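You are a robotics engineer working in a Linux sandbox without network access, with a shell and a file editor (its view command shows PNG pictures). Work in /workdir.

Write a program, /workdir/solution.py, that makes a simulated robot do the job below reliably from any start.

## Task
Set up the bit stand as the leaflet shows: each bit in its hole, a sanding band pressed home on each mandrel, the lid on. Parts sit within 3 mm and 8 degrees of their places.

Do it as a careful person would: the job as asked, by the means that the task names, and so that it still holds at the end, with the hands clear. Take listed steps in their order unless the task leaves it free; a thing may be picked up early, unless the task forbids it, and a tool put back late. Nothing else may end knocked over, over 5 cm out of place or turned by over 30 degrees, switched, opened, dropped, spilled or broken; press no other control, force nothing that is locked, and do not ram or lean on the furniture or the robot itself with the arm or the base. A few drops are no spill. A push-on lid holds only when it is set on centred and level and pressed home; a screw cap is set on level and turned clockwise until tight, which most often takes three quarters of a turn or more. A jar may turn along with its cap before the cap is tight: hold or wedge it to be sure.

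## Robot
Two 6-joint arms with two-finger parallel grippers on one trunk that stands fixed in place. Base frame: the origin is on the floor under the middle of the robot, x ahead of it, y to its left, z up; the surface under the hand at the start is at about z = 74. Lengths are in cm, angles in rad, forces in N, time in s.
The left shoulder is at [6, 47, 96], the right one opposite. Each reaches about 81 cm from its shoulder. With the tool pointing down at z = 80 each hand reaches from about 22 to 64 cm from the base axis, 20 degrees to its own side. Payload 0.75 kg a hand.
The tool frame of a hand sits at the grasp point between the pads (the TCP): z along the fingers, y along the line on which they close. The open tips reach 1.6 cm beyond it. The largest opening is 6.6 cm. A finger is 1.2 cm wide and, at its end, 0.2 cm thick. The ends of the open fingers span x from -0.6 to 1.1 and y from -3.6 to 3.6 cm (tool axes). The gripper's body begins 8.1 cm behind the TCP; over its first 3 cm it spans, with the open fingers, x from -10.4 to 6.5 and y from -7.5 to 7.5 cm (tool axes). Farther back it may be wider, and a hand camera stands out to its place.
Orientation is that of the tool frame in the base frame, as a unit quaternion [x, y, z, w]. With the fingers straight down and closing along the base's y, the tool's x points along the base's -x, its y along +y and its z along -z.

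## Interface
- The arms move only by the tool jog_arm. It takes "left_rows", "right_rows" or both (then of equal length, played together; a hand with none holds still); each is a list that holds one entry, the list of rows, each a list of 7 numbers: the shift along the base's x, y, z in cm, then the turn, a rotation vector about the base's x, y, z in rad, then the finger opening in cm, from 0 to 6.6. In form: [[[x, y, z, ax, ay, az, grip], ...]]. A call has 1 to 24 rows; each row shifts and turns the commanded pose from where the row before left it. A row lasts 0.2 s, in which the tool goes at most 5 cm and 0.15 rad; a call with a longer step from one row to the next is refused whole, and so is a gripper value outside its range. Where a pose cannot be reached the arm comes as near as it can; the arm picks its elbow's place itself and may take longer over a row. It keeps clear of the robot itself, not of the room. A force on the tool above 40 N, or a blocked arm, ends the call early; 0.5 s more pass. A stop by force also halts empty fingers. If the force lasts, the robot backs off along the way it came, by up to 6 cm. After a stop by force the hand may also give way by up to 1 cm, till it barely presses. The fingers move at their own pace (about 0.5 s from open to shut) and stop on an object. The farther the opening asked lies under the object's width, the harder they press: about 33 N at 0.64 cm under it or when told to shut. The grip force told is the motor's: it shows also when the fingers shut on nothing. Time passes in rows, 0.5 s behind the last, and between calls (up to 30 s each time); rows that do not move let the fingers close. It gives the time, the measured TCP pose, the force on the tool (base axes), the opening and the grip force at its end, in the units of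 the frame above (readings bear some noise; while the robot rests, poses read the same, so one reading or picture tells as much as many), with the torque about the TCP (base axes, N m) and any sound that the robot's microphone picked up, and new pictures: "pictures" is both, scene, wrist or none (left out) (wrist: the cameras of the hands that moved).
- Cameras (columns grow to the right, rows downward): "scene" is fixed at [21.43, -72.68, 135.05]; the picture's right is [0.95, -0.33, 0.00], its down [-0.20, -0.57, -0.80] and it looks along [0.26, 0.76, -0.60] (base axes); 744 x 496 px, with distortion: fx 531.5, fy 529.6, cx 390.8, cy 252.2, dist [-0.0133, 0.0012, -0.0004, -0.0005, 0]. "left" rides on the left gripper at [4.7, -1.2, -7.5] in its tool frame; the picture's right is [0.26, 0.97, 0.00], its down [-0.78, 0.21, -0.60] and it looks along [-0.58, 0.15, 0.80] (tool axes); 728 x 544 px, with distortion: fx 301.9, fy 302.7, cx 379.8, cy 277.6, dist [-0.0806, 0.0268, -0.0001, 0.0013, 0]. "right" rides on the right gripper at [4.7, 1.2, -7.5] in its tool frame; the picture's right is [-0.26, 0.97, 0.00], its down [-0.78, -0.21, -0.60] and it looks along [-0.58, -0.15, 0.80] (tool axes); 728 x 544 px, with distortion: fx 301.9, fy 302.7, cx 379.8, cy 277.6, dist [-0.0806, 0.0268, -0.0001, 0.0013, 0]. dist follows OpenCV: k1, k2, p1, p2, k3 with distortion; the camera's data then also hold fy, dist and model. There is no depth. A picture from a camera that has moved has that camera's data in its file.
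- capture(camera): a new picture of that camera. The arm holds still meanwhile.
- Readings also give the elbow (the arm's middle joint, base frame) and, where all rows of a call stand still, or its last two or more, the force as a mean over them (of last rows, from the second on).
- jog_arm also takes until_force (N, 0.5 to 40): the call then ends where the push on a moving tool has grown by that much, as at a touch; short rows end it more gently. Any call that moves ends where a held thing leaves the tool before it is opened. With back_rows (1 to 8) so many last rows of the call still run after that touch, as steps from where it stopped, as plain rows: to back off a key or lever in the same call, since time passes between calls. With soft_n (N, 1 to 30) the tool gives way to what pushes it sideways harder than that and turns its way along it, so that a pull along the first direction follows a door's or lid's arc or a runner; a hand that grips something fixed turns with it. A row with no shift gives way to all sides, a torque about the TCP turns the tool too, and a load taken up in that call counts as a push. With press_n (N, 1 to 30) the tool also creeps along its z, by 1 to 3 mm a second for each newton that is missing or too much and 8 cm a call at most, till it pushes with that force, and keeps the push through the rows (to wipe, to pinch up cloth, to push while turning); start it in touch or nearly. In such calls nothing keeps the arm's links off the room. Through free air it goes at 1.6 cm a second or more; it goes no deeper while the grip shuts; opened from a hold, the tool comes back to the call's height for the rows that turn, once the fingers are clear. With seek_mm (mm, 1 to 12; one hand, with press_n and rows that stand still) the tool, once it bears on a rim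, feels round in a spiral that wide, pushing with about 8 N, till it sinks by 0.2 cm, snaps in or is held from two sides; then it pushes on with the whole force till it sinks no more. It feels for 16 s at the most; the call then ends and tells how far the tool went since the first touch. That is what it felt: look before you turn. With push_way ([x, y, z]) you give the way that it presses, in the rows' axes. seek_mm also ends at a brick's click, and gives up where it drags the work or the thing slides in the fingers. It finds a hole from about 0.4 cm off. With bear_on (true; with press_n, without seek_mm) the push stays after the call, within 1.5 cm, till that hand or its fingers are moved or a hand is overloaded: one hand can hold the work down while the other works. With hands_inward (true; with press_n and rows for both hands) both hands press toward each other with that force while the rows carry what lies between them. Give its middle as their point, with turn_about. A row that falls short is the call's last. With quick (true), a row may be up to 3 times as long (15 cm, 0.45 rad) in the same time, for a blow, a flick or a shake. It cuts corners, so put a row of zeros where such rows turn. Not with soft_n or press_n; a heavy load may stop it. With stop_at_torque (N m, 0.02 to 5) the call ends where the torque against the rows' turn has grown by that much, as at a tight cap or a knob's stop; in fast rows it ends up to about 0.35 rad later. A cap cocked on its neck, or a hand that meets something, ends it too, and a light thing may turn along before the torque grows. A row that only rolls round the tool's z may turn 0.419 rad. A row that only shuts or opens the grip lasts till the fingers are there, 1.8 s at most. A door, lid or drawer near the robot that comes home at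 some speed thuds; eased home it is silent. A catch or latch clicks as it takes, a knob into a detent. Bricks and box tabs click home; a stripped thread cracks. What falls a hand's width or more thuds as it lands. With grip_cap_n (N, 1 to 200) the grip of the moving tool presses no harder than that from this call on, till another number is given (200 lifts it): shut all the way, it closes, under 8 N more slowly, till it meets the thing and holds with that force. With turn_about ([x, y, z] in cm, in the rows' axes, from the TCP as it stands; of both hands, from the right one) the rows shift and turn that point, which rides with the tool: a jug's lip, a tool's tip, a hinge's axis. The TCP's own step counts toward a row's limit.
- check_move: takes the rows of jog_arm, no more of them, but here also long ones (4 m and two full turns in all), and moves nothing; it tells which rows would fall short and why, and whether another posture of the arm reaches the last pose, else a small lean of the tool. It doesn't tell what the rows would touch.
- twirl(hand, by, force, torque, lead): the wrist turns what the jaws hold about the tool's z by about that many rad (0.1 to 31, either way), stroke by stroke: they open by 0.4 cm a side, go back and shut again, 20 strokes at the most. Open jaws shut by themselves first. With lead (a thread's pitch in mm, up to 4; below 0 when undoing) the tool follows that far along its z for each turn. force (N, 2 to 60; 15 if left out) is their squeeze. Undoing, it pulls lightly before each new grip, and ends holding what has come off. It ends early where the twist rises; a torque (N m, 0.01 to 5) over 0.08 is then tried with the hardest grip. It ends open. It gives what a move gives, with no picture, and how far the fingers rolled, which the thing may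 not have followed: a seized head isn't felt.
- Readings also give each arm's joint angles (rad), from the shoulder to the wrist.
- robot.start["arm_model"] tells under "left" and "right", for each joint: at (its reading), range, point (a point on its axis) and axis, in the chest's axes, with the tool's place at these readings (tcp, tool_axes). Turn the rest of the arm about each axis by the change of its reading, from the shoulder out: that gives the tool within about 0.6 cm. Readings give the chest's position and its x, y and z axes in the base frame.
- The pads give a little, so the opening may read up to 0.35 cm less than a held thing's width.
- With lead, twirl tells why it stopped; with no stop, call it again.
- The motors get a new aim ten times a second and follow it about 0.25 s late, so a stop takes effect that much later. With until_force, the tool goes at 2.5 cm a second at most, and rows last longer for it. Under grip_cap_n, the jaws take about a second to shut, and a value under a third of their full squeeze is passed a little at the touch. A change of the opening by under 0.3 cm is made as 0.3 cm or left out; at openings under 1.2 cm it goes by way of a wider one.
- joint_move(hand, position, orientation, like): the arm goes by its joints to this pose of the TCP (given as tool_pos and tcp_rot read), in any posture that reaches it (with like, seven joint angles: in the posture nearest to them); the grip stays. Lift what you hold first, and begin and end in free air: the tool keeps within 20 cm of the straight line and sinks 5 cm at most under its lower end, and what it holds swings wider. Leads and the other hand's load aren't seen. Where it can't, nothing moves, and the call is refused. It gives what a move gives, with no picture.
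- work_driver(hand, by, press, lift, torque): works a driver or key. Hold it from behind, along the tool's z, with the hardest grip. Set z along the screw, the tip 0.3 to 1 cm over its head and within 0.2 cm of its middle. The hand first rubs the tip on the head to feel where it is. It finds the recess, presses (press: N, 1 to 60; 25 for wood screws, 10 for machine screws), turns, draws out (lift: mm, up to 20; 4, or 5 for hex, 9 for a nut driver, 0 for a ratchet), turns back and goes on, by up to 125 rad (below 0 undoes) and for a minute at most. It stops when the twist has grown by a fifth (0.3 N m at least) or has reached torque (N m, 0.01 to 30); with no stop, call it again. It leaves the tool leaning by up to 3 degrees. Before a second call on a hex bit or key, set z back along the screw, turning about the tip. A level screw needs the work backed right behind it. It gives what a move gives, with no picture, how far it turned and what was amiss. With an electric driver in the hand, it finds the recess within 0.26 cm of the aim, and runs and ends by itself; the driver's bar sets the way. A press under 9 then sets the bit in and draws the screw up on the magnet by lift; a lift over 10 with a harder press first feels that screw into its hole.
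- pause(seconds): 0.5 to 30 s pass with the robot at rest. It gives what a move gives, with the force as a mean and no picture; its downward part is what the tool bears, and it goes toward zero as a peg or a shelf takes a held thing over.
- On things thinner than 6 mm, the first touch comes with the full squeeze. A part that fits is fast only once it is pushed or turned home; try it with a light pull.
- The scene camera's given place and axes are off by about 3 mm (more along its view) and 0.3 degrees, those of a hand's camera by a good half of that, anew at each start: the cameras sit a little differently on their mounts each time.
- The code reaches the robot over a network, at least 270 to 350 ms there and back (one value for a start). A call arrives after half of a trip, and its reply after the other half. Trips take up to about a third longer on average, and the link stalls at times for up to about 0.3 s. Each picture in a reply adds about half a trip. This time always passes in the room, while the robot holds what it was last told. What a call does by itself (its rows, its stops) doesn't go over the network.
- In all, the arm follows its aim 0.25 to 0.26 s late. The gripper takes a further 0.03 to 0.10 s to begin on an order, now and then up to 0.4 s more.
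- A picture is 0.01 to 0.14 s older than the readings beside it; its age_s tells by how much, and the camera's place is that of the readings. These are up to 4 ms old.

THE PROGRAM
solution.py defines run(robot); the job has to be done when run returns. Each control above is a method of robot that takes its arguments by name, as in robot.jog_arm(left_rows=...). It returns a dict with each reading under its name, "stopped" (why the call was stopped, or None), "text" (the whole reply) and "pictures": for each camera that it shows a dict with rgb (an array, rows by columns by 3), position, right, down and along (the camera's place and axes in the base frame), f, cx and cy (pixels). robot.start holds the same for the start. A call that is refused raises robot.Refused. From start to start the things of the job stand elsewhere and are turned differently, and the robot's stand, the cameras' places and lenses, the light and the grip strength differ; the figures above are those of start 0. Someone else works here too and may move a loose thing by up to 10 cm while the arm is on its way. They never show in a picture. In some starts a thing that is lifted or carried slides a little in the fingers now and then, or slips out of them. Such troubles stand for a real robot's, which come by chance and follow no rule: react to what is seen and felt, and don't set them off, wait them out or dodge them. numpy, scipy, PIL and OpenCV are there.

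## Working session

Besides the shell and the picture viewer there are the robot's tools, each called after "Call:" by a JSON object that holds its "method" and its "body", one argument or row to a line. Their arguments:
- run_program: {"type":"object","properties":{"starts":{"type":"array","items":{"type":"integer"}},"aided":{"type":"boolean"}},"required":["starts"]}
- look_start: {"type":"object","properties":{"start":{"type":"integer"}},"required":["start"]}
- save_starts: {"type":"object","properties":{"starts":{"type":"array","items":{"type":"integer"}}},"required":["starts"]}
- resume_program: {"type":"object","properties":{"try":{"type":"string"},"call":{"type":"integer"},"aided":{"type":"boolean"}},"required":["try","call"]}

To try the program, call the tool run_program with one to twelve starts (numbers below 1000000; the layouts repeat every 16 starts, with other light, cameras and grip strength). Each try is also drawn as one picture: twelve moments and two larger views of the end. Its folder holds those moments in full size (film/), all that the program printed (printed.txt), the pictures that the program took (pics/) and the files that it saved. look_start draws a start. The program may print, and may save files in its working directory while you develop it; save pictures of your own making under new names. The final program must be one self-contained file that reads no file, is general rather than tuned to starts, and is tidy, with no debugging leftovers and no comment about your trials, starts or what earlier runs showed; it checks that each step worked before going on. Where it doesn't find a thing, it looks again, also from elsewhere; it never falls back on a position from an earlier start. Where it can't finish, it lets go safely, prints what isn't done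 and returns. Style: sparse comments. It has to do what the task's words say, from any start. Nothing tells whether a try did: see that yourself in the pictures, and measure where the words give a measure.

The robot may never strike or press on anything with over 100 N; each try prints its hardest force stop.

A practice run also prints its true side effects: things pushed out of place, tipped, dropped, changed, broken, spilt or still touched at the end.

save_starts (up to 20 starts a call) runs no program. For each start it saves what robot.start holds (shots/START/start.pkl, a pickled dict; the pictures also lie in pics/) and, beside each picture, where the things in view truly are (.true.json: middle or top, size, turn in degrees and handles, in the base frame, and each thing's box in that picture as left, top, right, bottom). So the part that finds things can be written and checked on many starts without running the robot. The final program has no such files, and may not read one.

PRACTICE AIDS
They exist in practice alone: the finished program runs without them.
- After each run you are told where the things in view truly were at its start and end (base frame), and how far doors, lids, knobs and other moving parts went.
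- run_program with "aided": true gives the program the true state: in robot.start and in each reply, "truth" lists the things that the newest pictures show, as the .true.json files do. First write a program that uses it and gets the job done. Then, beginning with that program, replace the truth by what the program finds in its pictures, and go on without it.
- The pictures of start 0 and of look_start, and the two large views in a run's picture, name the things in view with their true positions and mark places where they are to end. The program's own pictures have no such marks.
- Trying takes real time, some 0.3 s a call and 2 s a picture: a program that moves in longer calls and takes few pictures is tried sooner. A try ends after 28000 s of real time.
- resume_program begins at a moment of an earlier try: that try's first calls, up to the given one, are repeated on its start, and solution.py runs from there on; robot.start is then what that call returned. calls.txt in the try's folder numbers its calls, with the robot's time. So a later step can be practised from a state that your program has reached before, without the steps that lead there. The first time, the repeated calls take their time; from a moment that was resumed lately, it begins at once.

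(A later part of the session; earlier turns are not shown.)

```bash
cd /workdir && cat u14.py && ls runs | tail -30 && cat src/d_arm.py
```

```text
import pickle,sys,numpy as np
np.set_printoptions(precision=2,suppress=True,linewidth=200)
L=pickle.load(open(f'runs/{sys.argv[1]}/log.pkl','rb'))
a,b=int(sys.argv[2]),int(sys.argv[3])
for i in range(a,b):
    n,k,r,_=L[i]
    for side in ('left','right'):
        rows=k.get(side+'_rows')
        if not rows: continue
        rows=np.array(rows[0])
        print(i,side[0],len(rows),rows[:,:3].sum(0),rows[:,3:6].sum(0),'|',r[side+'_tool_pos'],np.delete(r[side+'_joint angles'],2).round(2),r[side+'_contact_force'],r[side+'_grip_width'],'PIC'*bool(k.get('pictures')),(r['stopped'] or '')[:30])
        extra=[l for l in r['text'].split('\n') if any(w in l for w in ('short','reach','clear','itself','posture'))]
        if extra: print('     ',extra)
055_start55
055_start56
055_start57
055_start58
055_start59
056_start60
056_start61
056_start62
056_start63
056_start64
056_start65
056_start66
056_start67
056_start68
056_start69
056_start70
056_start71
057_start72
057_start73
057_start74
057_start75
057_start76
057_start77
057_start78
057_start79
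057_start80
057_start81
057_start82
057_start83
zz_replay
# ---------------------------------------------------------------- arms

class Trouble(Exception):
    pass


class Blocked(Trouble):
    pass


UPPER_ARM, FOREARM, HAND = np.array([5.955, 0, 30.0]), 30.0, 19.972
LOW = np.array([-3.0, -1.7, 0.1, -2.9, 0.12, -2.97])
HIGH = np.array([3.0, 1.19, 2.65, 2.9, 2.12, 2.97])
PLAY = np.array([0.0024, 0.012, 0.0065, 0.003, 0.004, 0.003])
STIFFNESS = 23000.0
TIP = np.array([0.35, 0, 1.55])
WIDE = 6.6


class Arm:
    """One arm. Poses are true ones: the readings with the joints' offsets added."""

    def __init__(self, link, side):
        self.link, self.side = link, side
        self.sign = -1 if side == 'left' else 1
        self.shoulder = np.array([6, -47 * self.sign, 0]) + np.round(link.reply['chest position'], 1)
        self.offsets = np.zeros(6)
        self.bias = np.zeros(3)
        self.aim_p, self.aim_R = self.read('tool_pos'), stance(0, 0)
        self.grip = WIDE
        self.held = self.taken = self.up = None
        self.setbacks = 0
        self.free = 0.0
        self.slack = np.zeros(6)
        picture = link.reply['pictures'][side]
        R = Rotation.from_quat(self.read('tcp_rot')).as_matrix()
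        self.cam_R = Rotation.from_matrix(R.T @ np.array([picture[k] for k in ('right', 'down', 'along')]).T).as_matrix()
        self.cam_p = (picture['position'] - self.read('tool_pos')) @ R
        self.seat_camera(picture)

    def read(self, name):
        return np.array(self.link.reply[f'{self.side}_{name}'], float)

    def width(self):
        return float(self.read('grip_width'))

    def joints(self):
        return np.delete(self.read('joint angles'), 2)

    def forward(self, q):
        """Tool position and axes, and a point and an axis for each joint."""
        R1 = rz(self.sign * q[0])
        elbow = self.shoulder + R1 @ ry(q[1]) @ UPPER_ARM
        R3 = R1 @ ry(q[1] + q[2])
        wrist = elbow + FOREARM * R3[:, 2]
        R4 = R3 @ rz(self.sign * q[3])
        R = R4 @ ry(q[4]) @ rz(self.sign * q[5])
        points = np.array([self.shoulder, self.shoulder, elbow, wrist, wrist, wrist])
        axes = np.array([self.sign * UP, R1[:, 1], R1[:, 1], self.sign * R3[:, 2], R4[:, 1], self.sign * R[:, 2]])
        return wrist + HAND * R[:, 2], R, points, axes

    def inverse(self, p, R):
        d = p - HAND * R[:, 2] - self.shoulder
        upper, crook = norm(UPPER_ARM), np.arctan2(UPPER_ARM[0], UPPER_ARM[2])
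        bend = np.arccos(np.clip((d @ d - upper ** 2 - FOREARM ** 2) / (2 * upper * FOREARM), -1, 1))
        lean = np.arctan2(norm(d[:2]), d[2]) - np.arctan2(FOREARM * np.sin(bend), upper + FOREARM * np.cos(bend)) - crook
        M = (rz(bearing(d)) @ ry(lean + bend + crook)).T @ R
        return np.array([self.sign * bearing(d), lean, bend + crook, self.sign * np.arctan2(M[1, 2], M[0, 2]),
                         np.arccos(np.clip(M[2, 2], -1, 1)), self.sign * np.arctan2(M[2, 1], -M[2, 0])])

    def ease(self, p, R):
        """How comfortably a pose is reached: 1 is easy, below 0 is out of reach."""
        q = self.inverse(p, R) - self.offsets
        return min(1.0, (q[2] - 0.55) / 0.4, (q[4] - 0.2) / 0.25, (np.minimum(q - LOW, HIGH - q) / 0.15).min())

    def heading(self, point):
        return bearing(point - self.shoulder)

    def pose(self):
        q = self.joints()
        p, R = self.forward(q + self.offsets)[:2]
        return p + self.read('tool_pos') - self.forward(q)[0] + self.bias, R

    def point(self, local):
        p, R = self.pose()
        return p + R @ local

    def command(self, p, R):
        """The joint command under which the tool comes down to rest at a true pose."""
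        lever = norm((p - 10 * R[:, 2] - self.shoulder)[:2])
        return self.inverse(p, R) - self.offsets - [0, 0.00066 * lever - 0.038, -0.007, 0, 0.022, 0]

    def send(self, rows, **options):
        """Plays rows, and tells why they were stopped if they were."""
        for k in range(0, len(rows), 24):
            part = [[float(v) for v in row] for row in rows[k:k + 24]]
            lag = self.lag()
            stopped = self.link.jog(**{f'{self.side}_rows': [part]}, **options)
            if stopped:
                self.aim_p = self.read('tool_pos')
                self.aim_R = Rotation.from_quat(self.read('tcp_rot')).as_matrix()
                self.slack = np.zeros(6)
                return stopped
            for row in part:
                self.aim_p, self.aim_R = self.aim_p + row[:3], turn(row[3:6]) @ self.aim_R
            self.slack = np.clip(self.slack + self.lag() - lag, -PLAY, PLAY)
        return None

    def lag(self):
        return self.inverse(self.aim_p, self.aim_R) - self.joints()

    def rows_through(self, poses):
        rows, p0, R0 = [], self.aim_p, self.aim_R
        for p, R in poses:
            step = np.round(np.r_[p - p0, rotvec(R @ R0.T)], 9)
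            n = int(max(norm(step[:3]) / 4.5, norm(step[3:]) / 0.14)) + 1
            rows += [[*step / n, self.grip]] * n
            p0, R0 = p, R
        return rows

    def rows_along(self, *moves, step=0.5):
        rows = []
        for move in moves:
            n = int(norm(move) / step) + 1
            rows += [[*np.asarray(move) / n, 0, 0, 0, self.grip]] * n
        return rows

    def shift(self, *moves, step=0.5, **options):
        return self.send(self.rows_along(*moves, step=step), **options)

    def lift(self, height, step=0.5):
        """Rises straight, taking up the joints' play first."""
        goal = self.point(TIP) + height * UP
        q, shoulder = self.inverse(self.aim_p, self.aim_R), self.joints()[1]
        q += 1.7 * PLAY * np.clip((self.inverse(self.aim_p + UP, self.aim_R) - q) / 0.004, -1, 1)
        for _ in range(9):
            if self.send(self.rows_through([self.forward(q)[:2]])) or self.joints()[1] < shoulder - 0.0012:
                break
            q[1] -= 0.004
        self.climb(goal, step)

    def climb(self, goal, step=0.5):
        start = self.point(TIP)[2]
        for _ in range(int((goal[2] - start) / step) + 8):
            miss = goal - self.point(TIP)
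            rise = min(miss[2], step if self.point(TIP)[2] - start < 1.0 else 1.5)
            if miss[2] < 0.25 or self.shift(np.r_[np.clip(0.6 * miss[:2], -0.3, 0.3), rise]):
                break

    def swivel(self, S, about, shift=0.0):
        """Turns the tool by S about one of its points, and shifts it."""
        return self.send(self.rows_through([(self.aim_p + shift + (np.eye(3) - S) @ self.aim_R @ about, S @ self.aim_R)]))

    def sink(self, local, goal, force=5.0, step=0.15, patience=0, steer=None):
        """Steps a point of the tool straight down to a goal. Tells whether it got there before the push grew by force.
        With patience, it feels about for that many steps under that push. steer gives the turn that is still wanted."""
        across = self.sign * rz(self.heading(goal))[:, 1] * norm((goal - self.shoulder)[:2])
        felt = 0
        for _ in range(60 + patience):
            miss = goal + min(0.008 * felt, 0.08) * rz(0.5 * felt)[:, 0] - self.point(local)
            if miss[2] > -0.04:
                return True
            move = np.r_[np.clip(0.5 * miss[:2], -0.25, 0.25), max(-step if miss[2] > -1.6 else -0.3, miss[2] - 0.05)]
            way = np.clip(miss @ unit(across) / 0.06, -1, 1)
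            move += way * across * max(0.8 * PLAY[0] - np.sign(way) * self.slack[0], 0)
            if self.push() > force:
                felt += 1
                move[2] = 0.1 * (self.push() > force + 3)
            twist = rotvec(steer()) + min(0.001 * felt, 0.012) * np.sin(0.8 * felt) * UP if steer else np.zeros(3)
            S = turn(np.clip(0.5 * twist, -0.01, 0.01) * (norm(twist) > 0.005))
            if felt > patience or norm(self.aim_p - self.read('tool_pos')) > 4 or self.swivel(S, local, move):
                break
        return False

    def centre(self, local, goal):
        """Nudges a point of the tool along the fingers' closing line until it is level with a goal."""
        for _ in range(10):
            line = self.pose()[1][:, 1]
            miss = (goal - self.point(local)) @ line
            if abs(miss) < 0.07 or self.shift(np.clip(0.8 * miss, -0.15, 0.15) * line):
                break

    def rock(self, local):
        """Leans the tool a little to every side about one of its points."""
        p, R = self.aim_p, self.aim_R
        leans = [turn(0.06 * rz(a)[:, 0]) for a in np.arange(9) * np.pi / 2] + [np.eye(3)]
        self.send(self.rows_through([(p + (np.eye(3) - S) @ R @ local, S @ R) for S in leans for _ in range(2)]))

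    def press(self, local, force):
        """Bears straight down with a point of the tool, up to a force. Ends early when something snaps home."""
        start, way = self.point(local), [(self.aim_p, self.aim_R)]
        _, _, points, axes = self.forward(self.joints())
        strain = -np.cross(axes, start - points)[:, 2] / STIFFNESS
        for _ in range(int(force)):
            miss = start - self.point(local)
            if self.link.snapped or self.push() > force or miss[2] > 1:
                break
            p, R = self.forward(self.inverse(self.aim_p, self.aim_R) + 1.6 * strain)[:2]
            way.append((p + np.clip(0.6 * miss, -0.25, 0.25) * [1, 1, 0], R))
            if self.send(self.rows_through(way[-1:] * 2)):
                return
        for pose in way[::-3] + way[:1]:
            if self.push() < 3 or self.send(self.rows_through([pose])):
                break

    def rise(self, height):
        """Lifts the tool and lets it down a little, so that it is ready to sink again."""
        self.lift(height + 0.7)
        self.shift(-1.6 * UP)
        self.tare()

    def tare(self):
        self.free = self.read('contact_force')[2]

    def push(self):
        return self.read('contact_force')[2] - self.free

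    def set_grip(self, opening, **options):
        self.grip = opening
        self.send([[0, 0, 0, 0, 0, 0, opening]] * 3, **options)
        return self.width()

    def camera(self, p, R):
        return R @ self.cam_R, p + R @ self.cam_p

    def seat_camera(self, picture):
        """Finds the camera's seat on its mount from the outline of the fingers."""
        view = View(picture, self.cam_R, self.cam_p)
        height, width = view.hidden.shape
        view.hidden[int(0.8 * height):] = view.hidden[:, :width // 5] = view.hidden[:, -width // 6:] = 1
        wedges = Shape(finger_pieces(self.width())[::3])
        x, score, _, _ = fit([view], wedges, lambda x: (wedges.V - view.o - x[:3]) @ turn(x[3:]) + view.o,
                             [0.2] * 3 + [0.003] * 3, reaches=(20, 14, 9, 5, 3, 2, 2))
        if score > 0.8:
            self.cam_p, self.cam_R = self.cam_p + x[:3], turn(x[3:]) @ self.cam_R
        self.lens = View(picture, self.cam_R, self.cam_p)
        pixels = self.lens.rgb[:height // 3:4, ::4].reshape(-1, 3)
        self.gain = 190 / np.median(pixels[pixels.sum(1) > np.percentile(pixels.sum(1), 40)], axis=0)


class Link:
    """The robot, with its newest readings."""

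    def __init__(self, robot):
        self.robot, self.reply, self.snapped = robot, robot.start, False

    def jog(self, **arguments):
        try:
            self.reply = self.robot.jog_arm(**arguments)
        except self.robot.Refused as reason:
            raise Trouble(f'a move was refused: {reason}')
        self.snapped |= any(sound in str(self.reply.get('heard')) for sound in ('snap', 'click'))
        return self.reply['stopped']

    def pictures(self, arms):
        self.jog(pictures='wrist', **{f'{arm.side}_rows': [[[0, 0, 0, 0, 0, 0, arm.grip]]] for arm in arms})
        return [self.reply['pictures'][arm.side] for arm in arms]
```

```bash
cd /workdir && cat src/e_world.py && cat wrapper.py && cat exp20.py
```

```text
# ---------------------------------------------------------------- things and the arms' calibration

class Thing:
    """Its frame lies at the middle of its foot, and rides on its carrier: a hand, another thing or None."""

    def __init__(self, kind, t, R=np.eye(3), carrier=None, colour=None):
        self.kind, self.colour, self.name = kind, colour, colour or kind
        self.sunk, self.hole, self.score = 0.0, None, 0.0
        self.keyed = kind != 'band'  # whether it is known which end is the foot
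        self.put(np.array(t, float), R, carrier)

    def __str__(self):
        return f'{self.colour} band' if self.colour else self.kind

    def pose(self):
        if self.carrier is None:
            return self.t, self.R
        p, R = self.carrier.pose()
        return p + R @ self.t, R @ self.R

    def put(self, t, R, carrier):
        p, S = (np.zeros(3), np.eye(3)) if carrier is None else carrier.pose()
        self.t, self.R, self.carrier = (t - p) @ S, S.T @ R, carrier

    def plant(self, holder, hole):
        """Stands a bit in a hole of the board or the base."""
        top, self.sunk = (DECK, BORE_DEPTH) if holder.kind == 'base' else (FOAM, SLOT_DEPTH)
        self.put(holder.at(hole, top - self.sunk), np.eye(3), holder)
        self.hole = hole

    def on(self, kind):
        return isinstance(self.carrier, Thing) and self.carrier.kind == kind

    def flip(self):
        self.t, self.R = self.t + BAND_LENGTH * self.R[:, 2], self.R @ np.diag([1.0, -1, -1])

    def at(self, *local):
        t, R = self.pose()
        return t + R @ np.r_[(0, 0, *np.hstack(local))[-3:]]

    def axis(self):
        return self.pose()[1][:, 2]

    def stands(self):
        return abs(self.axis()[2]) > 0.7

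    def yaw(self):
        return bearing(self.pose()[1][:, 0 if self.stands() else 2])

    def shape(self, eye):
        if self.kind in HEADS:
            return bit_shape(self.kind, self.sunk)
        if self.kind in ('base', 'band'):
            return band_shape(self.colour) if self.colour else base_shape(eye)
        return {'board': board_shape, 'tray': tray_shape, 'lid': lid_shape}[self.kind]()

    def model(self, eye=1e3 * UP):
        t, R = self.pose()
        shape = self.shape((eye - t) @ R)
        return shape, shape.V @ R.T + t

    def blocks(self):
        """Upright blocks round the thing: middle, x axis, half sizes and top."""
        shape, V = self.model()
        frame = rz(self.yaw())
        for a, b in list(zip(shape.first, shape.first[1:]))[:{'band': 1, 'base': 2, 'board': 2}.get(self.kind)]:
            low, high = (V[a:b] @ frame).min(0), (V[a:b] @ frame).max(0)
            yield [*(frame @ (low + high) / 2)[:2], *frame[:2, 0], *(high - low)[:2] / 2, high[2]]

    def refine(self, views, sigma, pivot, frame=np.eye(3), reaches=(4, 3, 2, 1.5)):
        """Fits shifts along and turns about the frame's axes, and gives the share of the outline that was found."""
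        (t, R), c = self.pose(), self.at(pivot)
        shape, V = self.model(views[0].o)
        x, score, _, _ = fit(views, shape, lambda x: (V - c) @ turn(frame @ x[3:]).T + c + frame @ x[:3],
                             np.maximum(sigma, 1e-5), reaches=reaches, step=1.5)
        S = turn(frame @ x[3:])
        self.put(S @ (t - c) + c + frame @ x[:3], S @ R, self.carrier)
        return score

    def middle(self):
        return self.at((LENGTH[self.kind] + self.sunk) / 2)

    def move_over(self, point):
        self.put(self.at(0) + (point - self.middle()) * [1, 1, 0], self.pose()[1], self.carrier)

    def follow(self, view, reach):
        """Shifts it at its height to where its outline matches best, within some pixels."""
        self.move_over(view.on_plane(view.pix(self.middle()) + view.match(*self.model(view.o), reach)[0], self.middle()[2])[0])

    def offset(self, view, sigma):
        """How far from its place it seems to be in a view, and the share of its outline that was found there."""
        shape, V = self.model(view.o)
        middle = V.mean(0)
        starts = [depth * unit(middle - view.o) for depth in (0, sigma, -sigma, 2 * sigma)]
        if self.sunk:
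            starts.append(view.o - middle + norm(middle - view.o) * view.rays(view.pix(middle) + view.match(shape, V, 27)[0])[0])
        fits = [fit([view], shape, lambda x: V + x, [sigma] * 3, start, (8, 6, 4, 3, 2, 1.5), 1.5) for start in starts]
        return max(fits, key=lambda f: f[1])[:2]

    def trace(self, view, spread, reaches=(8, 6, 4, 3, 2, 1.5)):
        """Fits its place and turn at its height. Gives the score, and how much farther off its size makes it seem."""
        (t, R), c = self.pose(), self.middle()
        shape, V = self.model(view.o)
        frame = np.c_[np.eye(3)[:, :2], unit(c - view.o)]
        x, score, _, _ = fit([view], shape, lambda x: (V - c) @ rz(x[3]).T + c + frame @ x[:3],
                             [spread, spread, 0.5, 1e-5 if self.stands() else 0.15], reaches=reaches, step=1.5)
        self.put(rz(x[3]) @ (t - c) + view.on_plane(view.pix(c + frame @ x[:3]), c[2])[0], rz(x[3]) @ R, self.carrier)
        return score, x[2]

    def exposure(self, view):
        """The share of its outline that is not hidden in a view."""
        bare, (shape, V) = copy.copy(view), self.model(view.o)
        bare.solids, bare.sees = [], lambda uv: np.ones(len(uv), bool)
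        return len(view.outline(shape, V)[0]) / max(len(bare.outline(shape, V)[0]), 12)


LOOSE, ROUGH = [1, 1, 1, 0.05, 0.05, 0.05], [0.4, 0.4, 0.4, 0.02, 0.02, 0.02]
NUDGED, KNOWN = [0.4, 0.4, 0.15, 0.005, 0.005, 0.02], [0.15, 0.15, 0.15, 0.005, 0.005, 0.005]


class Sight:
    """Where a thing seems to be in one view, fitted from a guess that may be off by some pixels."""

    def __init__(self, view, thing, search, sigma):
        self.thing, self.score = thing, -1.0
        t, R = thing.pose()
        self.descend(view, t, R, search, sigma)
        for depth in (1.5, -1.5, 3, -3) if search else ():
            if self.score < 0.6:
                self.descend(view, t + depth * sigma[2] * unit(t - view.o), R, search, sigma)
        for length, enough in ((0.8, 0.6), (0.4, 0.8)) if search else ():  # the edge of a shadow may have caught the fit
            for way in np.arange(4) * np.pi / 2:
                if 0.15 < self.score < enough:
                    self.descend(view, self.t + length * self.R @ rz(way)[:, 0], self.R, 0, sigma)
        if search and self.score < 0.8:
            self.descend(view, t, R, 0, sigma)

    def descend(self, view, t, R, search, sigma):
        if search:
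            shape, middle = self.thing.shape((view.o - t) @ R), view.pix(t + 2 * UP)
            S = swing(*view.rays([middle, middle + view.match(shape, shape.V @ R.T + t, search, 2)[0]]))
            t, R = S @ (t - view.o) + view.o, S @ R
        for reaches in ((10, 8, 6, 4), (3, 2, 2)) if search else ((5, 3, 2, 2),):
            shape = self.thing.shape((view.o - t) @ R)
            V = shape.V @ R.T
            x, score, cover, count = fit([view], shape, lambda x: V @ turn(x[3:]).T + t + x[:3], sigma, reaches=reaches)
            t, R = t + x[:3], turn(x[3:]) @ R
        if score > self.score:
            self.t, self.R, self.score, self.cover, self.count = t, R, score, cover, count

    def good(self, settled=False):
        """Where the thing's place is settled, the sight has to be the plainer the farther it lies from there."""
        enough = 0.47 if self.thing.kind == 'base' else 0.42
        if settled:
            t, R = self.thing.pose()
            enough = 0.36 + 0.2 * norm(slab(5, 1.7, [DECK]) @ (self.R - R).T + self.t - t).max()
        return self.score > enough and self.count > 60


class Calibration:
    """Finds the joints' offsets from sights of flat things, which mostly stay put between sights."""

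    PRIOR = np.array([0.025, 0.02, 0.02, 0.06, 0.03, 0.04])

    def __init__(self, arms):
        self.arms, self.sights = arms, []

    def add(self, arm, sight):
        p, R = arm.pose()
        q = arm.joints()
        sight.arm, sight.q, sight.rest = arm, q, arm.read('tool_pos') - arm.forward(q)[0]
        sight.local_t, sight.local_R = (sight.t - p) @ R, R.T @ sight.R
        sight.place = np.r_[sight.t[:2], bearing(sight.R[:, 0])]
        known = len([s for s in self.sights if s.arm is arm]) >= 8
        shift = np.r_[sight.t[:2] - sight.thing.at(0)[:2], 10 * wrap(sight.place[2] - sight.thing.yaw())]
        sight.moved = norm(shift) > (0.5 if known else 4)
        self.sights.append(sight)
        del self.sights[20:-30]
        for k in range(6):
            self.improve(k > 1)
        sight.thing.put(np.r_[sight.place[:2], TABLE], rz(sight.place[2]), None)

    def improve(self, robust):
        size = 12 + 3 * len(self.sights)
        H, g = np.zeros((size, size)), np.zeros(size)

        def term(columns, J, miss, noise, tail):
            W = np.linalg.inv(noise)
            if tail:
                W = W / (1 + miss @ W @ miss / tail)
            H[np.ix_(columns, columns)] += J.T @ W @ J
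            g[columns] -= J.T @ W @ miss

        for k, arm in enumerate(self.arms):
            term(6 * k + np.arange(6), np.eye(6), arm.offsets, np.diag(self.PRIOR ** 2), 0)
        before = {}
        for k, sight in enumerate(self.sights):
            own, loose = 12 + 3 * k + np.arange(3), sight is self.sights[-1] and not robust
            p, R, points, axes = sight.arm.forward(sight.q + sight.arm.offsets)
            t = p + sight.rest + R @ sight.local_t
            sight.miss = np.r_[t - [*sight.place[:2], TABLE], rotvec(R @ sight.local_R @ rz(-sight.place[2]))]
            J = np.vstack([np.cross(axes, t - points).T, axes.T])
            noise = 4 * sight.cover + J @ J.T * 0.001 ** 2 + np.diag([0.03] * 3 + [0.002] * 3) ** 2
            term(np.r_[6 * self.arms.index(sight.arm) + np.arange(6), own], np.c_[J, -np.eye(6)[:, [0, 1, 5]]],
                 sight.miss, noise, 0 if loose else 15)
            if sight.thing in before:
                place, columns = before[sight.thing]
                step = sight.place - place
                step[2] = wrap(step[2])
                if not sight.moved and norm(step * [1, 1, 10]) < 4:
                    term(np.r_[own, columns], np.c_[np.eye(3), -np.eye(3)], step,
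                         np.diag([0.03, 0.03, 0.003]) ** 2, 0 if loose else 6)
            before[sight.thing] = sight.place, own
        change = np.linalg.solve(H, g)
        for k, arm in enumerate(self.arms):
            arm.offsets = arm.offsets + change[6 * k:6 * k + 6]
        for sight, step in zip(self.sights, change[12:].reshape(-1, 3)):
            sight.place = sight.place + step


import sys, os, traceback, importlib; sys.path.append('/workdir')
from dev import Log
def run(robot):
    import pick
    exp=importlib.import_module(pick.exp(int(os.getcwd().split('start')[-1])))
    robot=Log(robot); out=sys.stdout; sys.stdout=open('out.txt','w',buffering=1)
    try: exp.run(robot)
    except Exception: traceback.print_exc(file=sys.stdout)
    finally: robot.save(); sys.stdout.close(); sys.stdout=out
from dv import *
def run(robot):
    t0=time.time(); _do=Job.do
    def do(S,step):
        D.S=S; print('=====',step[0],'call',len(robot.log),'t %.0f'%S.link.reply['time_s'],'real %.0f cpu %.0f rss %d'%(time.time()-t0,time.process_time(),__import__('resource').getrusage(0).ru_maxrss//1024))
        if not any(a.held for a in S.arms): checkpoint(S,name='s%02d.pkl'%PLAN.index(step))
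        return _do(S,step)
    Job.do=do
    try: core.run(robot)
    finally:
        Job.do=_do
        print('   scores',' '.join('%s%d:%.2f'%(k[:2],s,c) for k,s,c,n in D.scores if c<0.5))
```

```bash
cd /workdir && ls runs/057_start75 runs/057_start75/film | head -50; grep -n "=====\|Trying" runs/057_start75/out.txt
```

```text
runs/057_start75:
calls.txt
case155.pkl
case156.pkl
case179.pkl
case180.pkl
case181.pkl
case182.pkl
case183.pkl
d001_trace.jpg
d002_trace.jpg
d003_trace.jpg
d004_trace.jpg
d005_trace.jpg
d006_trace.jpg
d007_trace.jpg
d008_trace.jpg
d009_offset.jpg
d010_offset.jpg
d011_offset.jpg
d012_mandrel.jpg
d013_mandrel.jpg
d014_mandrel.jpg
d015_mandrel.jpg
d016_offset.jpg
d017_offset.jpg
d018_offset.jpg
d019_mandrel.jpg
d020_mandrel.jpg
d021_mandrel.jpg
d022_mandrel.jpg
d023_offset.jpg
d024_offset.jpg
d025_offset.jpg
d026_offset.jpg
d027_mandrel.jpg
d028_mandrel.jpg
d029_mandrel.jpg
d030_mandrel.jpg
d031_mandrel.jpg
d032_offset.jpg
d033_offset.jpg
d034_offset.jpg
d035_offset.jpg
d036_mandrel.jpg
d037_mandrel.jpg
d038_mandrel.jpg
d039_mandrel.jpg
d040_trace.jpg
d041_trace.jpg
9:===== mandrel call 88 t 310 real 141 cpu 10 rss 183
32:===== mandrel call 163 t 406 real 198 cpu 12 rss 183
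55:===== mandrel call 237 t 506 real 257 cpu 14 rss 183
86:===== mandrel call 356 t 658 real 337 cpu 16 rss 183
113:===== brown call 448 t 780 real 405 cpu 18 rss 183
170:===== yellow call 636 t 1064 real 546 cpu 24 rss 183
194:Trying again: the yellow band is not where it was.
196:===== yellow call 708 t 1189 real 614 cpu 27 rss 183
249:Trying again: the mandrel came up with the yellow band.
253:===== yellow call 925 t 1511 real 814 cpu 36 rss 194
306:===== pink call 1096 t 1776 real 966 cpu 45 rss 194
360:===== blue call 1262 t 2031 real 1101 cpu 52 rss 198
399:===== flame call 1389 t 2216 real 1202 cpu 56 rss 201
422:Trying again: the board came up with the flame.
440:===== flame call 1471 t 2374 real 1283 cpu 62 rss 201
461:Trying again: the fingers got no good hold of the flame.
471:===== flame call 1548 t 2519 real 1367 cpu 81 rss 316
512:Trying again: the fingers got no good hold of the flame.
514:===== flame call 1696 t 2740 real 1468 cpu 93 rss 319
581:===== carbide call 1957 t 3094 real 1679 cpu 112 rss 322
604:===== polisher call 2034 t 3201 real 1740 cpu 114 rss 322
646:===== brush call 2240 t 3451 real 1886 cpu 117 rss 322
686:===== lid call 2330 t 3576 real 1960 cpu 121 rss 322
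```

```bash
cd /workdir && sed -n 399,445p runs/057_start75/out.txt | cut -c1-220; python u14.py 057_start75 1400 1450 | cut -c1-220
```

```text
===== flame call 1389 t 2216 real 1202 cpu 56 rss 201
   chose flame left direct tilt 0.36 open 2.0 at [54.1  30.39 75.  ] call 1389
   offset flame [-0.1  -0.01  0.2 ] 0.83 #176
   sink True [ 0.07 -0.58 -0.29] push -0.1 calls 11
   offset flame [-0.29  0.15  0.27] 0.82 #177
   sink True [-1.5   0.36 -0.03] push 0.3 calls 6
   offset flame [-0.12  0.09  0.12] 0.89 #178
   centre [ 1.38 -0.13 -0.6 ] [ 1.38 -0.13 -0.6 ] 0
   grip 0 {'grip_cap_n': 12} 0.59 13.5
   grip 0 {'grip_cap_n': 12} 0.61 13.7
   grip 0 {'grip_cap_n': 200} 0.46 33.0
   lift 0.8 [ 3.69  0.24 10.68]
 NOT registered left board #179
 NOT registered left board #180
  ROCK 0.46
 NOT registered left board #181
  ROCK 0.46
 NOT registered left board #182
  ROCK 0.46
 NOT registered left board #183
   sink False [ 1.78 -1.32 11.72] push 5.6 calls 9
   grip 1.6 {} 1.56 0.1
   lift 3.0 [-0.08  1.04 28.43]
Trying again: the board came up with the flame.
   lift 4.0 [ 2.78 -0.32 39.47]
   refine flame 0.25 axis [-0.   -0.01  1.  ] t [-1.79 -1.99  1.01]  #184
   shown flame False left #184
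   refine flame 0.19 axis [0.   0.03 1.  ] t [-1.81 -1.99  1.01]  #185
   shown flame False left #185
   refine flame 0.14 axis [-0.02 -0.02  1.  ] t [-1.78 -2.    1.01]  #186
   shown flame False left #186
   refine flame 0.20 axis [-0.01 -0.01  1.  ] t [-1.78 -1.99  1.01]  #187
   shown flame False left #187
   refine flame 0.17 axis [-0.01 -0.    1.  ] t [-1.8 -2.   1. ]  #188
   shown flame False left #188
   refine flame 0.17 axis [-0.   -0.01  1.  ] t [-1.8 -2.   1. ]  #189
   shown flame False left #189
   refine flame 0.13 axis [0. 0. 1.] t [-1.8 -2.   1. ]  #190
   shown flame False left #190
   refine flame 0.10 axis [-0.01 -0.01  1.  ] t [-1.8 -2.   1. ]  #191
   shown flame False left #191
===== flame call 1471 t 2374 real 1283 cpu 62 rss 201
   spot flame None #192
   spot flame None #192
   spot flame ('0.59', array([57.14, 30.26, 75.04]), '38', [('ceramic flame bit', [57.6, 29.4, 74.9], 115, -87.0)]) #192
   spot flame ('1.15', array([57.33, 30.05, 75.04]), '14', [('ceramic flame bit', [57.6, 29.4, 74.9], 115, -87.0)]) #193
   chose flame left staged tilt 0.12 open 1.9 at [55.31 29.53 74.91] call 1480
1400 l 1 [ 0.03  0.04 -0.3 ] [0. 0. 0.] | [53.86, 30.75, 81.76] [ 0.3   0.52  1.73  0.14  0.54 -0.05] [1.5, 0.1, 3.1] 1.99  
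1401 l 1 [ 0.    0.05 -0.3 ] [0. 0. 0.] | [53.87, 30.76, 81.39] [ 0.3   0.53  1.73  0.14  0.53 -0.05] [-0.1, -0.6, 1.9] 1.99  
1402 l 1 [0. 0. 0.] [0. 0. 0.] | [53.85, 30.76, 81.36] [ 0.3   0.53  1.73  0.14  0.53 -0.05] [0.9, -1.0, 1.5] 1.99 PIC 
1403 l 1 [-0.02  0.01 -0.2 ] [0. 0. 0.] | [53.77, 30.79, 81.21] [ 0.3   0.53  1.73  0.14  0.53 -0.05] [0.7, -1.2, 1.1] 1.99  
1404 l 1 [ 0.03 -0.   -0.2 ] [0. 0. 0.] | [53.76, 30.93, 80.96] [ 0.3   0.53  1.73  0.15  0.52 -0.06] [-0.4, -1.2, 2.6] 1.99  
1405 l 1 [ 0.01 -0.14 -0.2 ] [0. 0. 0.] | [53.75, 30.93, 80.68] [ 0.3   0.54  1.73  0.15  0.52 -0.06] [-1.3, 0.7, 2.1] 1.99  
1406 l 1 [ 0.05 -0.07 -0.2 ] [0. 0. 0.] | [53.77, 30.94, 80.52] [ 0.3   0.54  1.73  0.15  0.52 -0.06] [-0.6, 1.2, 2.3] 1.99  
1407 l 1 [ 0.04 -0.07 -0.2 ] [0. 0. 0.] | [53.74, 30.95, 80.14] [ 0.3   0.55  1.73  0.15  0.51 -0.06] [-2.9, 1.0, 2.6] 1.99  
1408 l 1 [ 0.06 -0.07 -0.2 ] [0. 0. 0.] | [53.71, 30.85, 79.91] [ 0.3   0.56  1.73  0.15  0.51 -0.06] [-3.1, 1.0, 2.3] 1.99  
1409 l 1 [0. 0. 0.] [0. 0. 0.] | [53.72, 30.85, 79.91] [ 0.3   0.56  1.73  0.15  0.51 -0.06] [-2.8, 1.0, 1.5] 1.99 PIC 
1410 l 3 [0. 0. 0.] [0. 0. 0.] | [53.76, 30.73, 79.9] [ 0.3   0.56  1.73  0.15  0.51 -0.05] [-8.4, 5.7, 0.7] 0.59  
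1411 l 3 [0. 0. 0.] [0. 0. 0.] | [53.88, 30.75, 79.9] [ 0.3   0.56  1.73  0.14  0.51 -0.04] [-7.4, 7.0, 5.9] 0.61  
1412 l 3 [0. 0. 0.] [0. 0. 0.] | [53.75, 30.62, 79.81] [ 0.3   0.56  1.73  0.15  0.51 -0.04] [-1.0, -0.5, -0.5] 0.46  
1413 l 1 [ 0.49 -0.12  1.23] [-0.01 -0.02  0.  ] | [53.7, 30.69, 79.84] [ 0.3   0.56  1.72  0.13  0.52 -0.03] [0.6, 0.6, -2.6] 0.46  
1414 l 1 [ 0.06 -0.02  0.21] [-0. -0.  0.] | [53.74, 30.67, 79.93] [ 0.3   0.56  1.72  0.13  0.52 -0.04] [-2.9, -0.2, -3.9] 0.46  
1415 l 1 [ 0.06 -0.02  0.21] [-0. -0.  0.] | [53.77, 30.67, 79.98] [ 0.3   0.56  1.72  0.14  0.52 -0.05] [0.4, -0.6, -2.3] 0.46  
1416 l 1 [ 0.06 -0.02  0.21] [-0. -0.  0.] | [53.8, 30.67, 80.03] [ 0.3   0.56  1.72  0.14  0.52 -0.04] [-2.7, 1.0, -3.9] 0.46  
1417 l 1 [ 0.06 -0.02  0.21] [-0. -0.  0.] | [53.91, 30.65, 80.26] [ 0.3   0.56  1.72  0.14  0.52 -0.04] [1.7, -0.8, -3.6] 0.46  
1418 l 1 [-0.11 -0.04  0.35] [0. 0. 0.] | [54.08, 30.62, 80.87] [ 0.3   0.54  1.72  0.14  0.52 -0.04] [1.4, -1.4, -4.0] 0.46  
1419 l 1 [0 0 0] [0 0 0] | [54.09, 30.61, 80.9] [ 0.3   0.54  1.72  0.14  0.52 -0.04] [1.4, -1.0, -4.7] 0.46 PIC 
1420 l 20 [0. 0. 0.] [0.   0.   0.01] | [54.58, 30.36, 82.16] [ 0.3   0.52  1.71  0.13  0.53 -0.03] [1.6, -0.7, 1.5] 0.46  
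1421 l 1 [0 0 0] [0 0 0] | [54.56, 30.36, 82.14] [ 0.3   0.52  1.71  0.13  0.53 -0.03] [2.8, -0.4, 0.6] 0.46 PIC 
1422 l 20 [0. 0. 0.] [0.   0.   0.01] | [54.58, 30.3, 82.3] [ 0.3   0.52  1.71  0.14  0.52 -0.04] [1.9, 0.6, 2.4] 0.46  
1423 l 1 [0 0 0] [0 0 0] | [54.57, 30.3, 82.28] [ 0.3   0.52  1.71  0.14  0.52 -0.04] [-0.4, -0.5, 1.0] 0.46 PIC 
1424 l 20 [0. 0. 0.] [0.   0.   0.01] | [54.54, 30.42, 82.22] [ 0.3   0.52  1.71  0.13  0.53 -0.04] [1.3, -1.5, 1.1] 0.46  
1425 l 1 [0 0 0] [0 0 0] | [54.52, 30.42, 82.21] [ 0.3   0.52  1.71  0.13  0.53 -0.04] [1.6, -0.6, 1.7] 0.46 PIC 
1426 l 1 [-0.3  -0.03 -0.3 ] [0. 0. 0.] | [54.27, 30.51, 81.89] [ 0.3   0.52  1.73  0.13  0.51 -0.04] [2.9, -0.6, 0.1] 0.46  
1427 l 1 [-0.25  0.06 -0.3 ] [0. 0. 0.] | [53.99, 30.51, 81.55] [ 0.3   0.52  1.74  0.14  0.5  -0.04] [2.7, -1.8, 1.0] 0.46  
1428 l 1 [-0.12  0.18 -0.3 ] [0. 0. 0.] | [53.94, 30.49, 81.44] [ 0.3   0.52  1.75  0.14  0.49 -0.05] [2.9, -0.9, 2.6] 0.46  
1429 l 1 [-0.12  0.1  -0.15] [0. 0. 0.] | [53.7, 30.58, 81.16] [ 0.3   0.52  1.76  0.14  0.48 -0.05] [2.0, -0.9, 3.4] 0.46  
1430 l 1 [-0.    0.05 -0.15] [0. 0. 0.] | [53.72, 30.58, 81.16] [ 0.3   0.52  1.76  0.15  0.48 -0.05] [1.8, -0.9, 3.7] 0.46  
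1431 l 1 [-0.01  0.06 -0.15] [0. 0. 0.] | [53.76, 30.61, 81.15] [ 0.3   0.52  1.76  0.15  0.47 -0.06] [2.0, -1.0, 5.6] 0.46  
1432 l 1 [-0.03  0.05 -0.15] [0. 0. 0.] | [53.8, 30.62, 81.15] [ 0.3   0.52  1.76  0.15  0.47 -0.06] [2.6, -1.4, 5.6] 0.46  
1433 l 1 [-0.05  0.05 -0.15] [0. 0. 0.] | [53.84, 30.6, 81.12] [ 0.3   0.52  1.76  0.15  0.46 -0.07] [1.1, -0.4, 5.6] 0.46  
1434 l 1 [-0.07  0.06 -0.15] [0. 0. 0.] | [53.88, 30.61, 81.11] [ 0.3   0.52  1.76  0.16  0.46 -0.07] [1.6, -1.1, 7.6] 0.46  
1435 l 3 [0. 0. 0.] [0. 0. 0.] | [53.6, 30.76, 80.83] [ 0.3   0.52  1.77  0.16  0.46 -0.07] [1.5, -1.3, 1.5] 1.56  
1436 l 1 [ 0.51 -0.13  1.25] [-0.01 -0.02  0.  ] | [53.59, 30.89, 80.79] [ 0.3   0.52  1.77  0.15  0.46 -0.06] [0.4, 0.4, -1.1] 1.56  
1437 l 1 [ 0.06 -0.02  0.2 ] [-0. -0.  0.] | [53.65, 30.9, 80.84] [ 0.3   0.52  1.77  0.15  0.46 -0.06] [-1.6, -0.2, -2.4] 1.56  
1438 l 1 [ 0.05 -0.02  0.2 ] [-0. -0.  0.] | [53.68, 30.85, 80.88] [ 0.3   0.52  1.77  0.16  0.46 -0.07] [1.6, -0.6, -1.6] 1.56  
1439 l 2 [-0.05 -0.06  0.5 ] [0. 0. 0.] | [53.71, 30.87, 81.31] [ 0.3   0.51  1.77  0.15  0.47 -0.07] [1.5, -0.6, -4.2] 1.56  
1440 l 2 [-0.08 -0.08  0.5 ] [0. 0. 0.] | [53.67, 30.9, 81.79] [ 0.3   0.5   1.77  0.15  0.48 -0.06] [1.3, -0.5, -4.9] 1.56  
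1441 l 2 [-0.06 -0.11  0.5 ] [0. 0. 0.] | [53.59, 30.8, 82.17] [ 0.3   0.49  1.77  0.14  0.49 -0.05] [-0.2, 0.8, -4.2] 1.56  
1442 l 4 [-0.02 -0.07  1.5 ] [0. 0. 0.] | [53.51, 30.72, 83.66] [ 0.3   0.46  1.76  0.13  0.53 -0.04] [0.3, 0.8, -3.4] 1.56  
1443 l 1 [ 0.46 -0.11  1.35] [-0.01 -0.02  0.  ] | [54.01, 30.63, 85.06] [ 0.3   0.44  1.74  0.12  0.55 -0.03] [0.8, -0.1, -3.9] 1.56  
1444 l 2 [-0.3   0.05  0.5 ] [0. 0. 0.] | [54.01, 30.63, 85.82] [ 0.3   0.42  1.74  0.12  0.56 -0.02] [2.8, -1.3, -3.6] 1.56  
1445 l 2 [-0.3   0.04  0.5 ] [0. 0. 0.] | [53.91, 30.54, 86.55] [ 0.3   0.41  1.75  0.12  0.56 -0.02] [7.2, -2.2, -2.8] 1.56  
1446 l 3 [-0.3   0.09  1.08] [0. 0. 0.] | [53.66, 30.61, 87.57] [ 0.31  0.38  1.75  0.11  0.59 -0.01] [7.1, -0.6, -2.0] 1.56  
1447 l 14 [-10.42 -14.23   5.01] [ 0.05  0.14 -0.41] | [43.32, 16.14, 93.96] [ 0.65  0.29  1.62  0.13  0.94 -0.06] [0.2, -0.8, 2.7] 1.56  
1448 l 1 [0. 0. 0.] [0. 0. 0.] | [43.31, 16.15, 93.91] [ 0.65  0.29  1.62  0.13  0.93 -0.06] [-0.1, -0.5, 1.9] 1.56 PIC 
1449 l 14 [ 4.49 17.26  5.26] [0.06 0.14 0.35] | [47.87, 33.52, 98.68] [ 0.26  0.2   1.56  0.12  1.25 -0.05] [4.2, -2.4, 2.4] 1.56  
```

```bash
cd /workdir && cat u31.py; sed -n 1,140p src/b_shapes.py
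```

```text
import pickle,glob,sys,numpy as np
from scipy.spatial.transform import Rotation
np.set_printoptions(precision=1,suppress=True,linewidth=200)
A=[]
for d in sorted(glob.glob('runs/05[457]_start*')):
    try: L=pickle.load(open(d+'/log.pkl','rb'))
    except Exception: continue
    T=None
    for k,(n,kw,r,*_) in enumerate(L):
        if r.get('truth') and kw and kw.get('pictures'): T=r['truth']
        if kw and kw.get('grip_cap_n')==200 and 'left_rows' in kw and r['left_tool_pos'][1]>17 and 78.5<r['left_tool_pos'][2]<81.5:
            w=[L[j][2]['left_grip_width'] for j in (k-2,k-1,k)]
            f=[np.linalg.norm(np.array(L[j][2]['left_contact_force'])-L[k-3][2]['left_contact_force']) for j in (k-2,k-1,k)]
            tip=np.array(r['left_tool_pos'])+Rotation.from_quat(r['left_tcp_rot']).apply([.35,0,1.55])
            th=min(T,key=lambda t:np.linalg.norm(np.array(t['centre'])-tip))
            b0=[t for t in T if t['name']=='bit board']
            T2=next(x[2]['truth'] for x in L[k:] if x[1].get('pictures')); b1=[t for t in T2 if t['name']=='bit board']
            dy=(b1[0]['yaw']-b0[0]['yaw'],np.linalg.norm(np.array(b1[0]['centre'])-b0[0]['centre']),b1[0]['tilt']) if b0 and b1 else (0,0,0)
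            A.append((d[5:],k,th['name'][:14],w,f,dy))
import collections
for name in sorted({a[2] for a in A}):
    B=[a for a in A if a[2]==name]; W=np.array([a[3] for a in B]); print(name,len(B),'w1',np.percentile(W[:,1],[0,10,50,90,100]).tolist(),'w2',np.percentile(W[:,2],[0,50,100]).tolist())
print('force',np.percentile([max(a[4]) for a in A],[50,90,99]))
for a in A:
    if abs(a[5][0])>2 or a[5][1]>0.4 or a[5][2]>1 or max(a[4])>6: print(a[:4],np.array(a[4]),np.array(a[5]))
# ---------------------------------------------------------------- shapes of things

class Shape:
    """Convex pieces as (vertices, layer, colour of inside minus outside). Higher layers hide lower ones."""

    def __init__(self, pieces):
        self.pieces = pieces
        self.V = np.vstack([p[0] for p in pieces])
        self.first = np.cumsum([0] + [len(p[0]) for p in pieces])
        self.sharp = np.ones(len(self.V))


def hue(*rgb):
    return np.r_[unit(np.array(rgb, float)), 0]


ANY = np.array([0, 0, 0, 1.0])
BRIGHT, DARK, COPPER, LABEL = hue(1, 1, 1), hue(-1, -1, -1), hue(1, -0.4, -0.6), hue(0.1, -1, -0.5)

RIM, SEAT, DECK = 1.81, 1.9, 2.6
FOAM, SLOT_DEPTH, BORE_DEPTH = 2.4, 1.4, 1.6
TRAY = 0.8
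LID_TOP, KNOB_TOP = 4.2, 5.8
BAND_LENGTH, BAND_RADIUS, BAND_BORE = 1.26, 0.41, 0.32
LENGTH = {'mandrel': 4.0, 'flame': 4.2, 'carbide': 4.1, 'polisher': 4.3, 'brush': 4.22, 'band': BAND_LENGTH, 'lid': KNOB_TOP}
FLANGE = 2.74
SHANK = 0.1175
BACK_ROW = [(x, 1.7) for x in (-5.1, -1.7, 1.7, 5.1)]
FRONT_ROW = [(x, -1.7) for x in (-5.1, -1.7, 1.7, 5.1)]
SLOTS = [(x, y) for y in (2, -2) for x in (-5.4, -1.8, 1.8, 5.4)]
PEGS = [(x, -5.8) for x in (-5.4, -1.8, 1.8, 5.4)]

# The leaflet's plan, left to right as seen from the label.
BAND_ORDER = ['brown', 'yellow', 'pink', 'blue']
BIT_ORDER = ['flame', 'carbide', 'polisher', 'brush']

# Logarithms of red and of blue over green.
TINTS = {'brown': (0.29, -0.15), 'yellow': (0.14, -0.89), 'pink': (0.34, 0.11), 'blue': (-0.32, 0.29),
         'lid': (0.2, -0.06), 'label': (0.54, 0.18), 'carbide': (0.21, -0.84), 'polisher': (-0.68, -0.3),
         'brush': (0.33, 0.56), 'flame': (0.013, -0.024), 'mandrel': (-0.003, 0.006)}

HEADS = {
    'mandrel': [lathe((2.66, 0.41), (FLANGE, 0.41)), lathe((FLANGE, 0.305), (3.78, 0.305), (4.0, 0.228))],
    'flame': [lathe((2.72, 0.13), (2.99, 0.29), (3.3, 0.325), (3.72, 0.25), (4.06, 0.15), (4.2, 0.03))],
    'carbide': [lathe((2.8, 0.35), (4.02, 0.35), (4.1, 0.28))],
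    'polisher': [lathe((2.7, 0.35), (2.96, 0.47), (3.53, 0.41), (4.04, 0.25), (4.3, 0.13))],
    'brush': [lathe((2.7, 0.22), (4.22, 0.49))],
}

# How a bit lies: the height of its axis at the foot, and its slope.
REST = {'mandrel': (0.67, -0.097), 'flame': (0.12, 0.06), 'carbide': (0.35, 0), 'polisher': (0.78, -0.105), 'brush': (0.12, 0.088)}


def bit_shape(kind, sunk):
    head = BRIGHT + 1.6 * ANY if kind == 'flame' else 2 * ANY
    return Shape([(lathe((sunk, SHANK), (2.75, SHANK)), 0, 3 * ANY)] + [(V, 0, head) for V in HEADS[kind]])


def band_shape(colour):
    rgb = np.exp(np.insert(TINTS[colour], 1, 0))
    return Shape([(lathe((0, BAND_RADIUS), (BAND_LENGTH, BAND_RADIUS)), 0, 1.5 * hue(*rgb - rgb.mean()) + 0.5 * ANY)])


def bore(at, eye):
    """The dark of a countersunk hole as it shows from the eye, drawn on the deck."""
    P = ring(0.136, DECK - 0.135, at, 12)
    P += (eye - P) * 0.135 / max(eye[2] - P[0, 2], 0.5)
    d = P[:, :2] - at
    P[:, :2] = at + d * np.minimum(1, 0.275 / norm(d))[:, None]
    return P


def base_shape(eye):
    pieces = [(slab(8, 4.6, (0, RIM)), 0, 3 * COPPER + 0.3 * ANY),
              (np.vstack([slab(7.15, 3.75, (RIM, DECK - 0.03), 0.4), slab(7.12, 3.72, [DECK], 0.4)]), 1, 0.3 * ANY - 3 * COPPER),
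              (slab(7.135, 3.735, [DECK - 0.015], 0.4), 2, 1.5 * BRIGHT),
              (slab(1.495, 0.29, [DECK + 0.02], at=(0, -3.1)), 3, 3 * LABEL)]
    shape = Shape(pieces + [(bore(h, eye), 3, 1.5 * DARK) for h in BACK_ROW + FRONT_ROW])
    for start in shape.first[:2]:
        shape.sharp[start:start + 20] = 0.05  # shadows blur the lower edges
    return shape


def board_shape():
    return Shape([(slab(9, 5.5, (0, 0.79), 1.0), 0, DARK), (slab(7.2, 3.395, (0.79, FOAM)), 1, DARK),
                  (slab(7.2, 3.395, [FOAM]), 2, ANY)] + [(ring(0.255, FOAM, s, 12), 3, DARK) for s in SLOTS])


def tray_shape():
    pegs = [(lathe((TRAY, 0.28), (1.2, 0.28)) + [*at, 0], 1, DARK) for at in PEGS]
    return Shape([(slab(9.5, 8.5, (0, TRAY), 1.0), 0, DARK)] + pegs)


def lid_shape():
    neck, head = lathe((LID_TOP, 0.7), (4.8, 0.7)), lathe((4.8, 0.9), (KNOB_TOP - 0.1, 0.9), (KNOB_TOP, 0.81))
    hood = np.vstack([slab(7.54, 4.14, (0, LID_TOP - 0.17), 0.3), slab(7.38, 3.98, [LID_TOP - 0.01], 0.14)])
    return Shape([(hood, 0, 3 * DARK), (neck, 1, 3 * COPPER), (head, 1, 3 * COPPER)])


def finger_pieces(opening):
    wedge = np.array([[0.85, 0, 1.58], [-0.14, 0, 1.53], [0.85, 0.18, 1.58], [-0.14, 0.18, 1.53],
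                      [-2.73, 0.72, -5.57], [-2.73, 2.9, -5.57], [2.05, 0.7, -4.57], [2.05, 2.91, -4.57]])
    boss = np.vstack([ring(1.28, y, (1.45, -5.04))[:, [0, 2, 1]] for y in (0.81, 2.65)])
    block = np.array(list(itertools.product((-2.3, 2.7), (0.8, 2.6), (-5.6, -7.0))))
    return [((V + [0, opening / 2, 0]) * [1, side, 1], 0, DARK) for side in (-1, 1) for V in (wedge, boss, block)]


def box(x, y, z):
    return np.array(list(itertools.product(x, y, z)), float)


BODY = [box((-2.8, 2.8), (-7.5, 7.5), (-11, -7.2)), box((2, 6.5), (-3, 3), (-11, -7)),
        box((-10.4, -2), (-2.8, 2.8), (-14, -8.1)), box((-3.5, 3.5), (-4, 4), (-24, -11))]


def hand_shape(opening):
    return Shape(finger_pieces(opening) + [(V, 0, DARK) for V in BODY])


@functools.lru_cache(None)
def hand_cloud(opening):
    """Points over the hand, and the room that each of them should keep."""
    points = []
    for V, _, _ in finger_pieces(opening)[::3]:
        for t in (0, 0.06, 0.14, 0.24, 0.36, 0.5, 0.66, 0.83, 1):
            a, b, c, d = V[:4] * (1 - t) + V[[6, 4, 7, 5]] * t
            points += [a, b, c, d, (c + d) / 2]
    points += [p for V, _, _ in finger_pieces(opening)[1::3] for p in V[::4]]
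    for V in BODY:
        low, high = V.min(0), V.max(0)
        grid = box(*[np.linspace(a, b, int((b - a) / 2.2) + 2) for a, b in zip(low, high)])
        points += list(grid[((grid == low) | (grid == high)).any(1)])
    points = np.array(points)
    return points, np.clip(0.1 * (1.5 - points[:, 2]), 0, 0.7)
```

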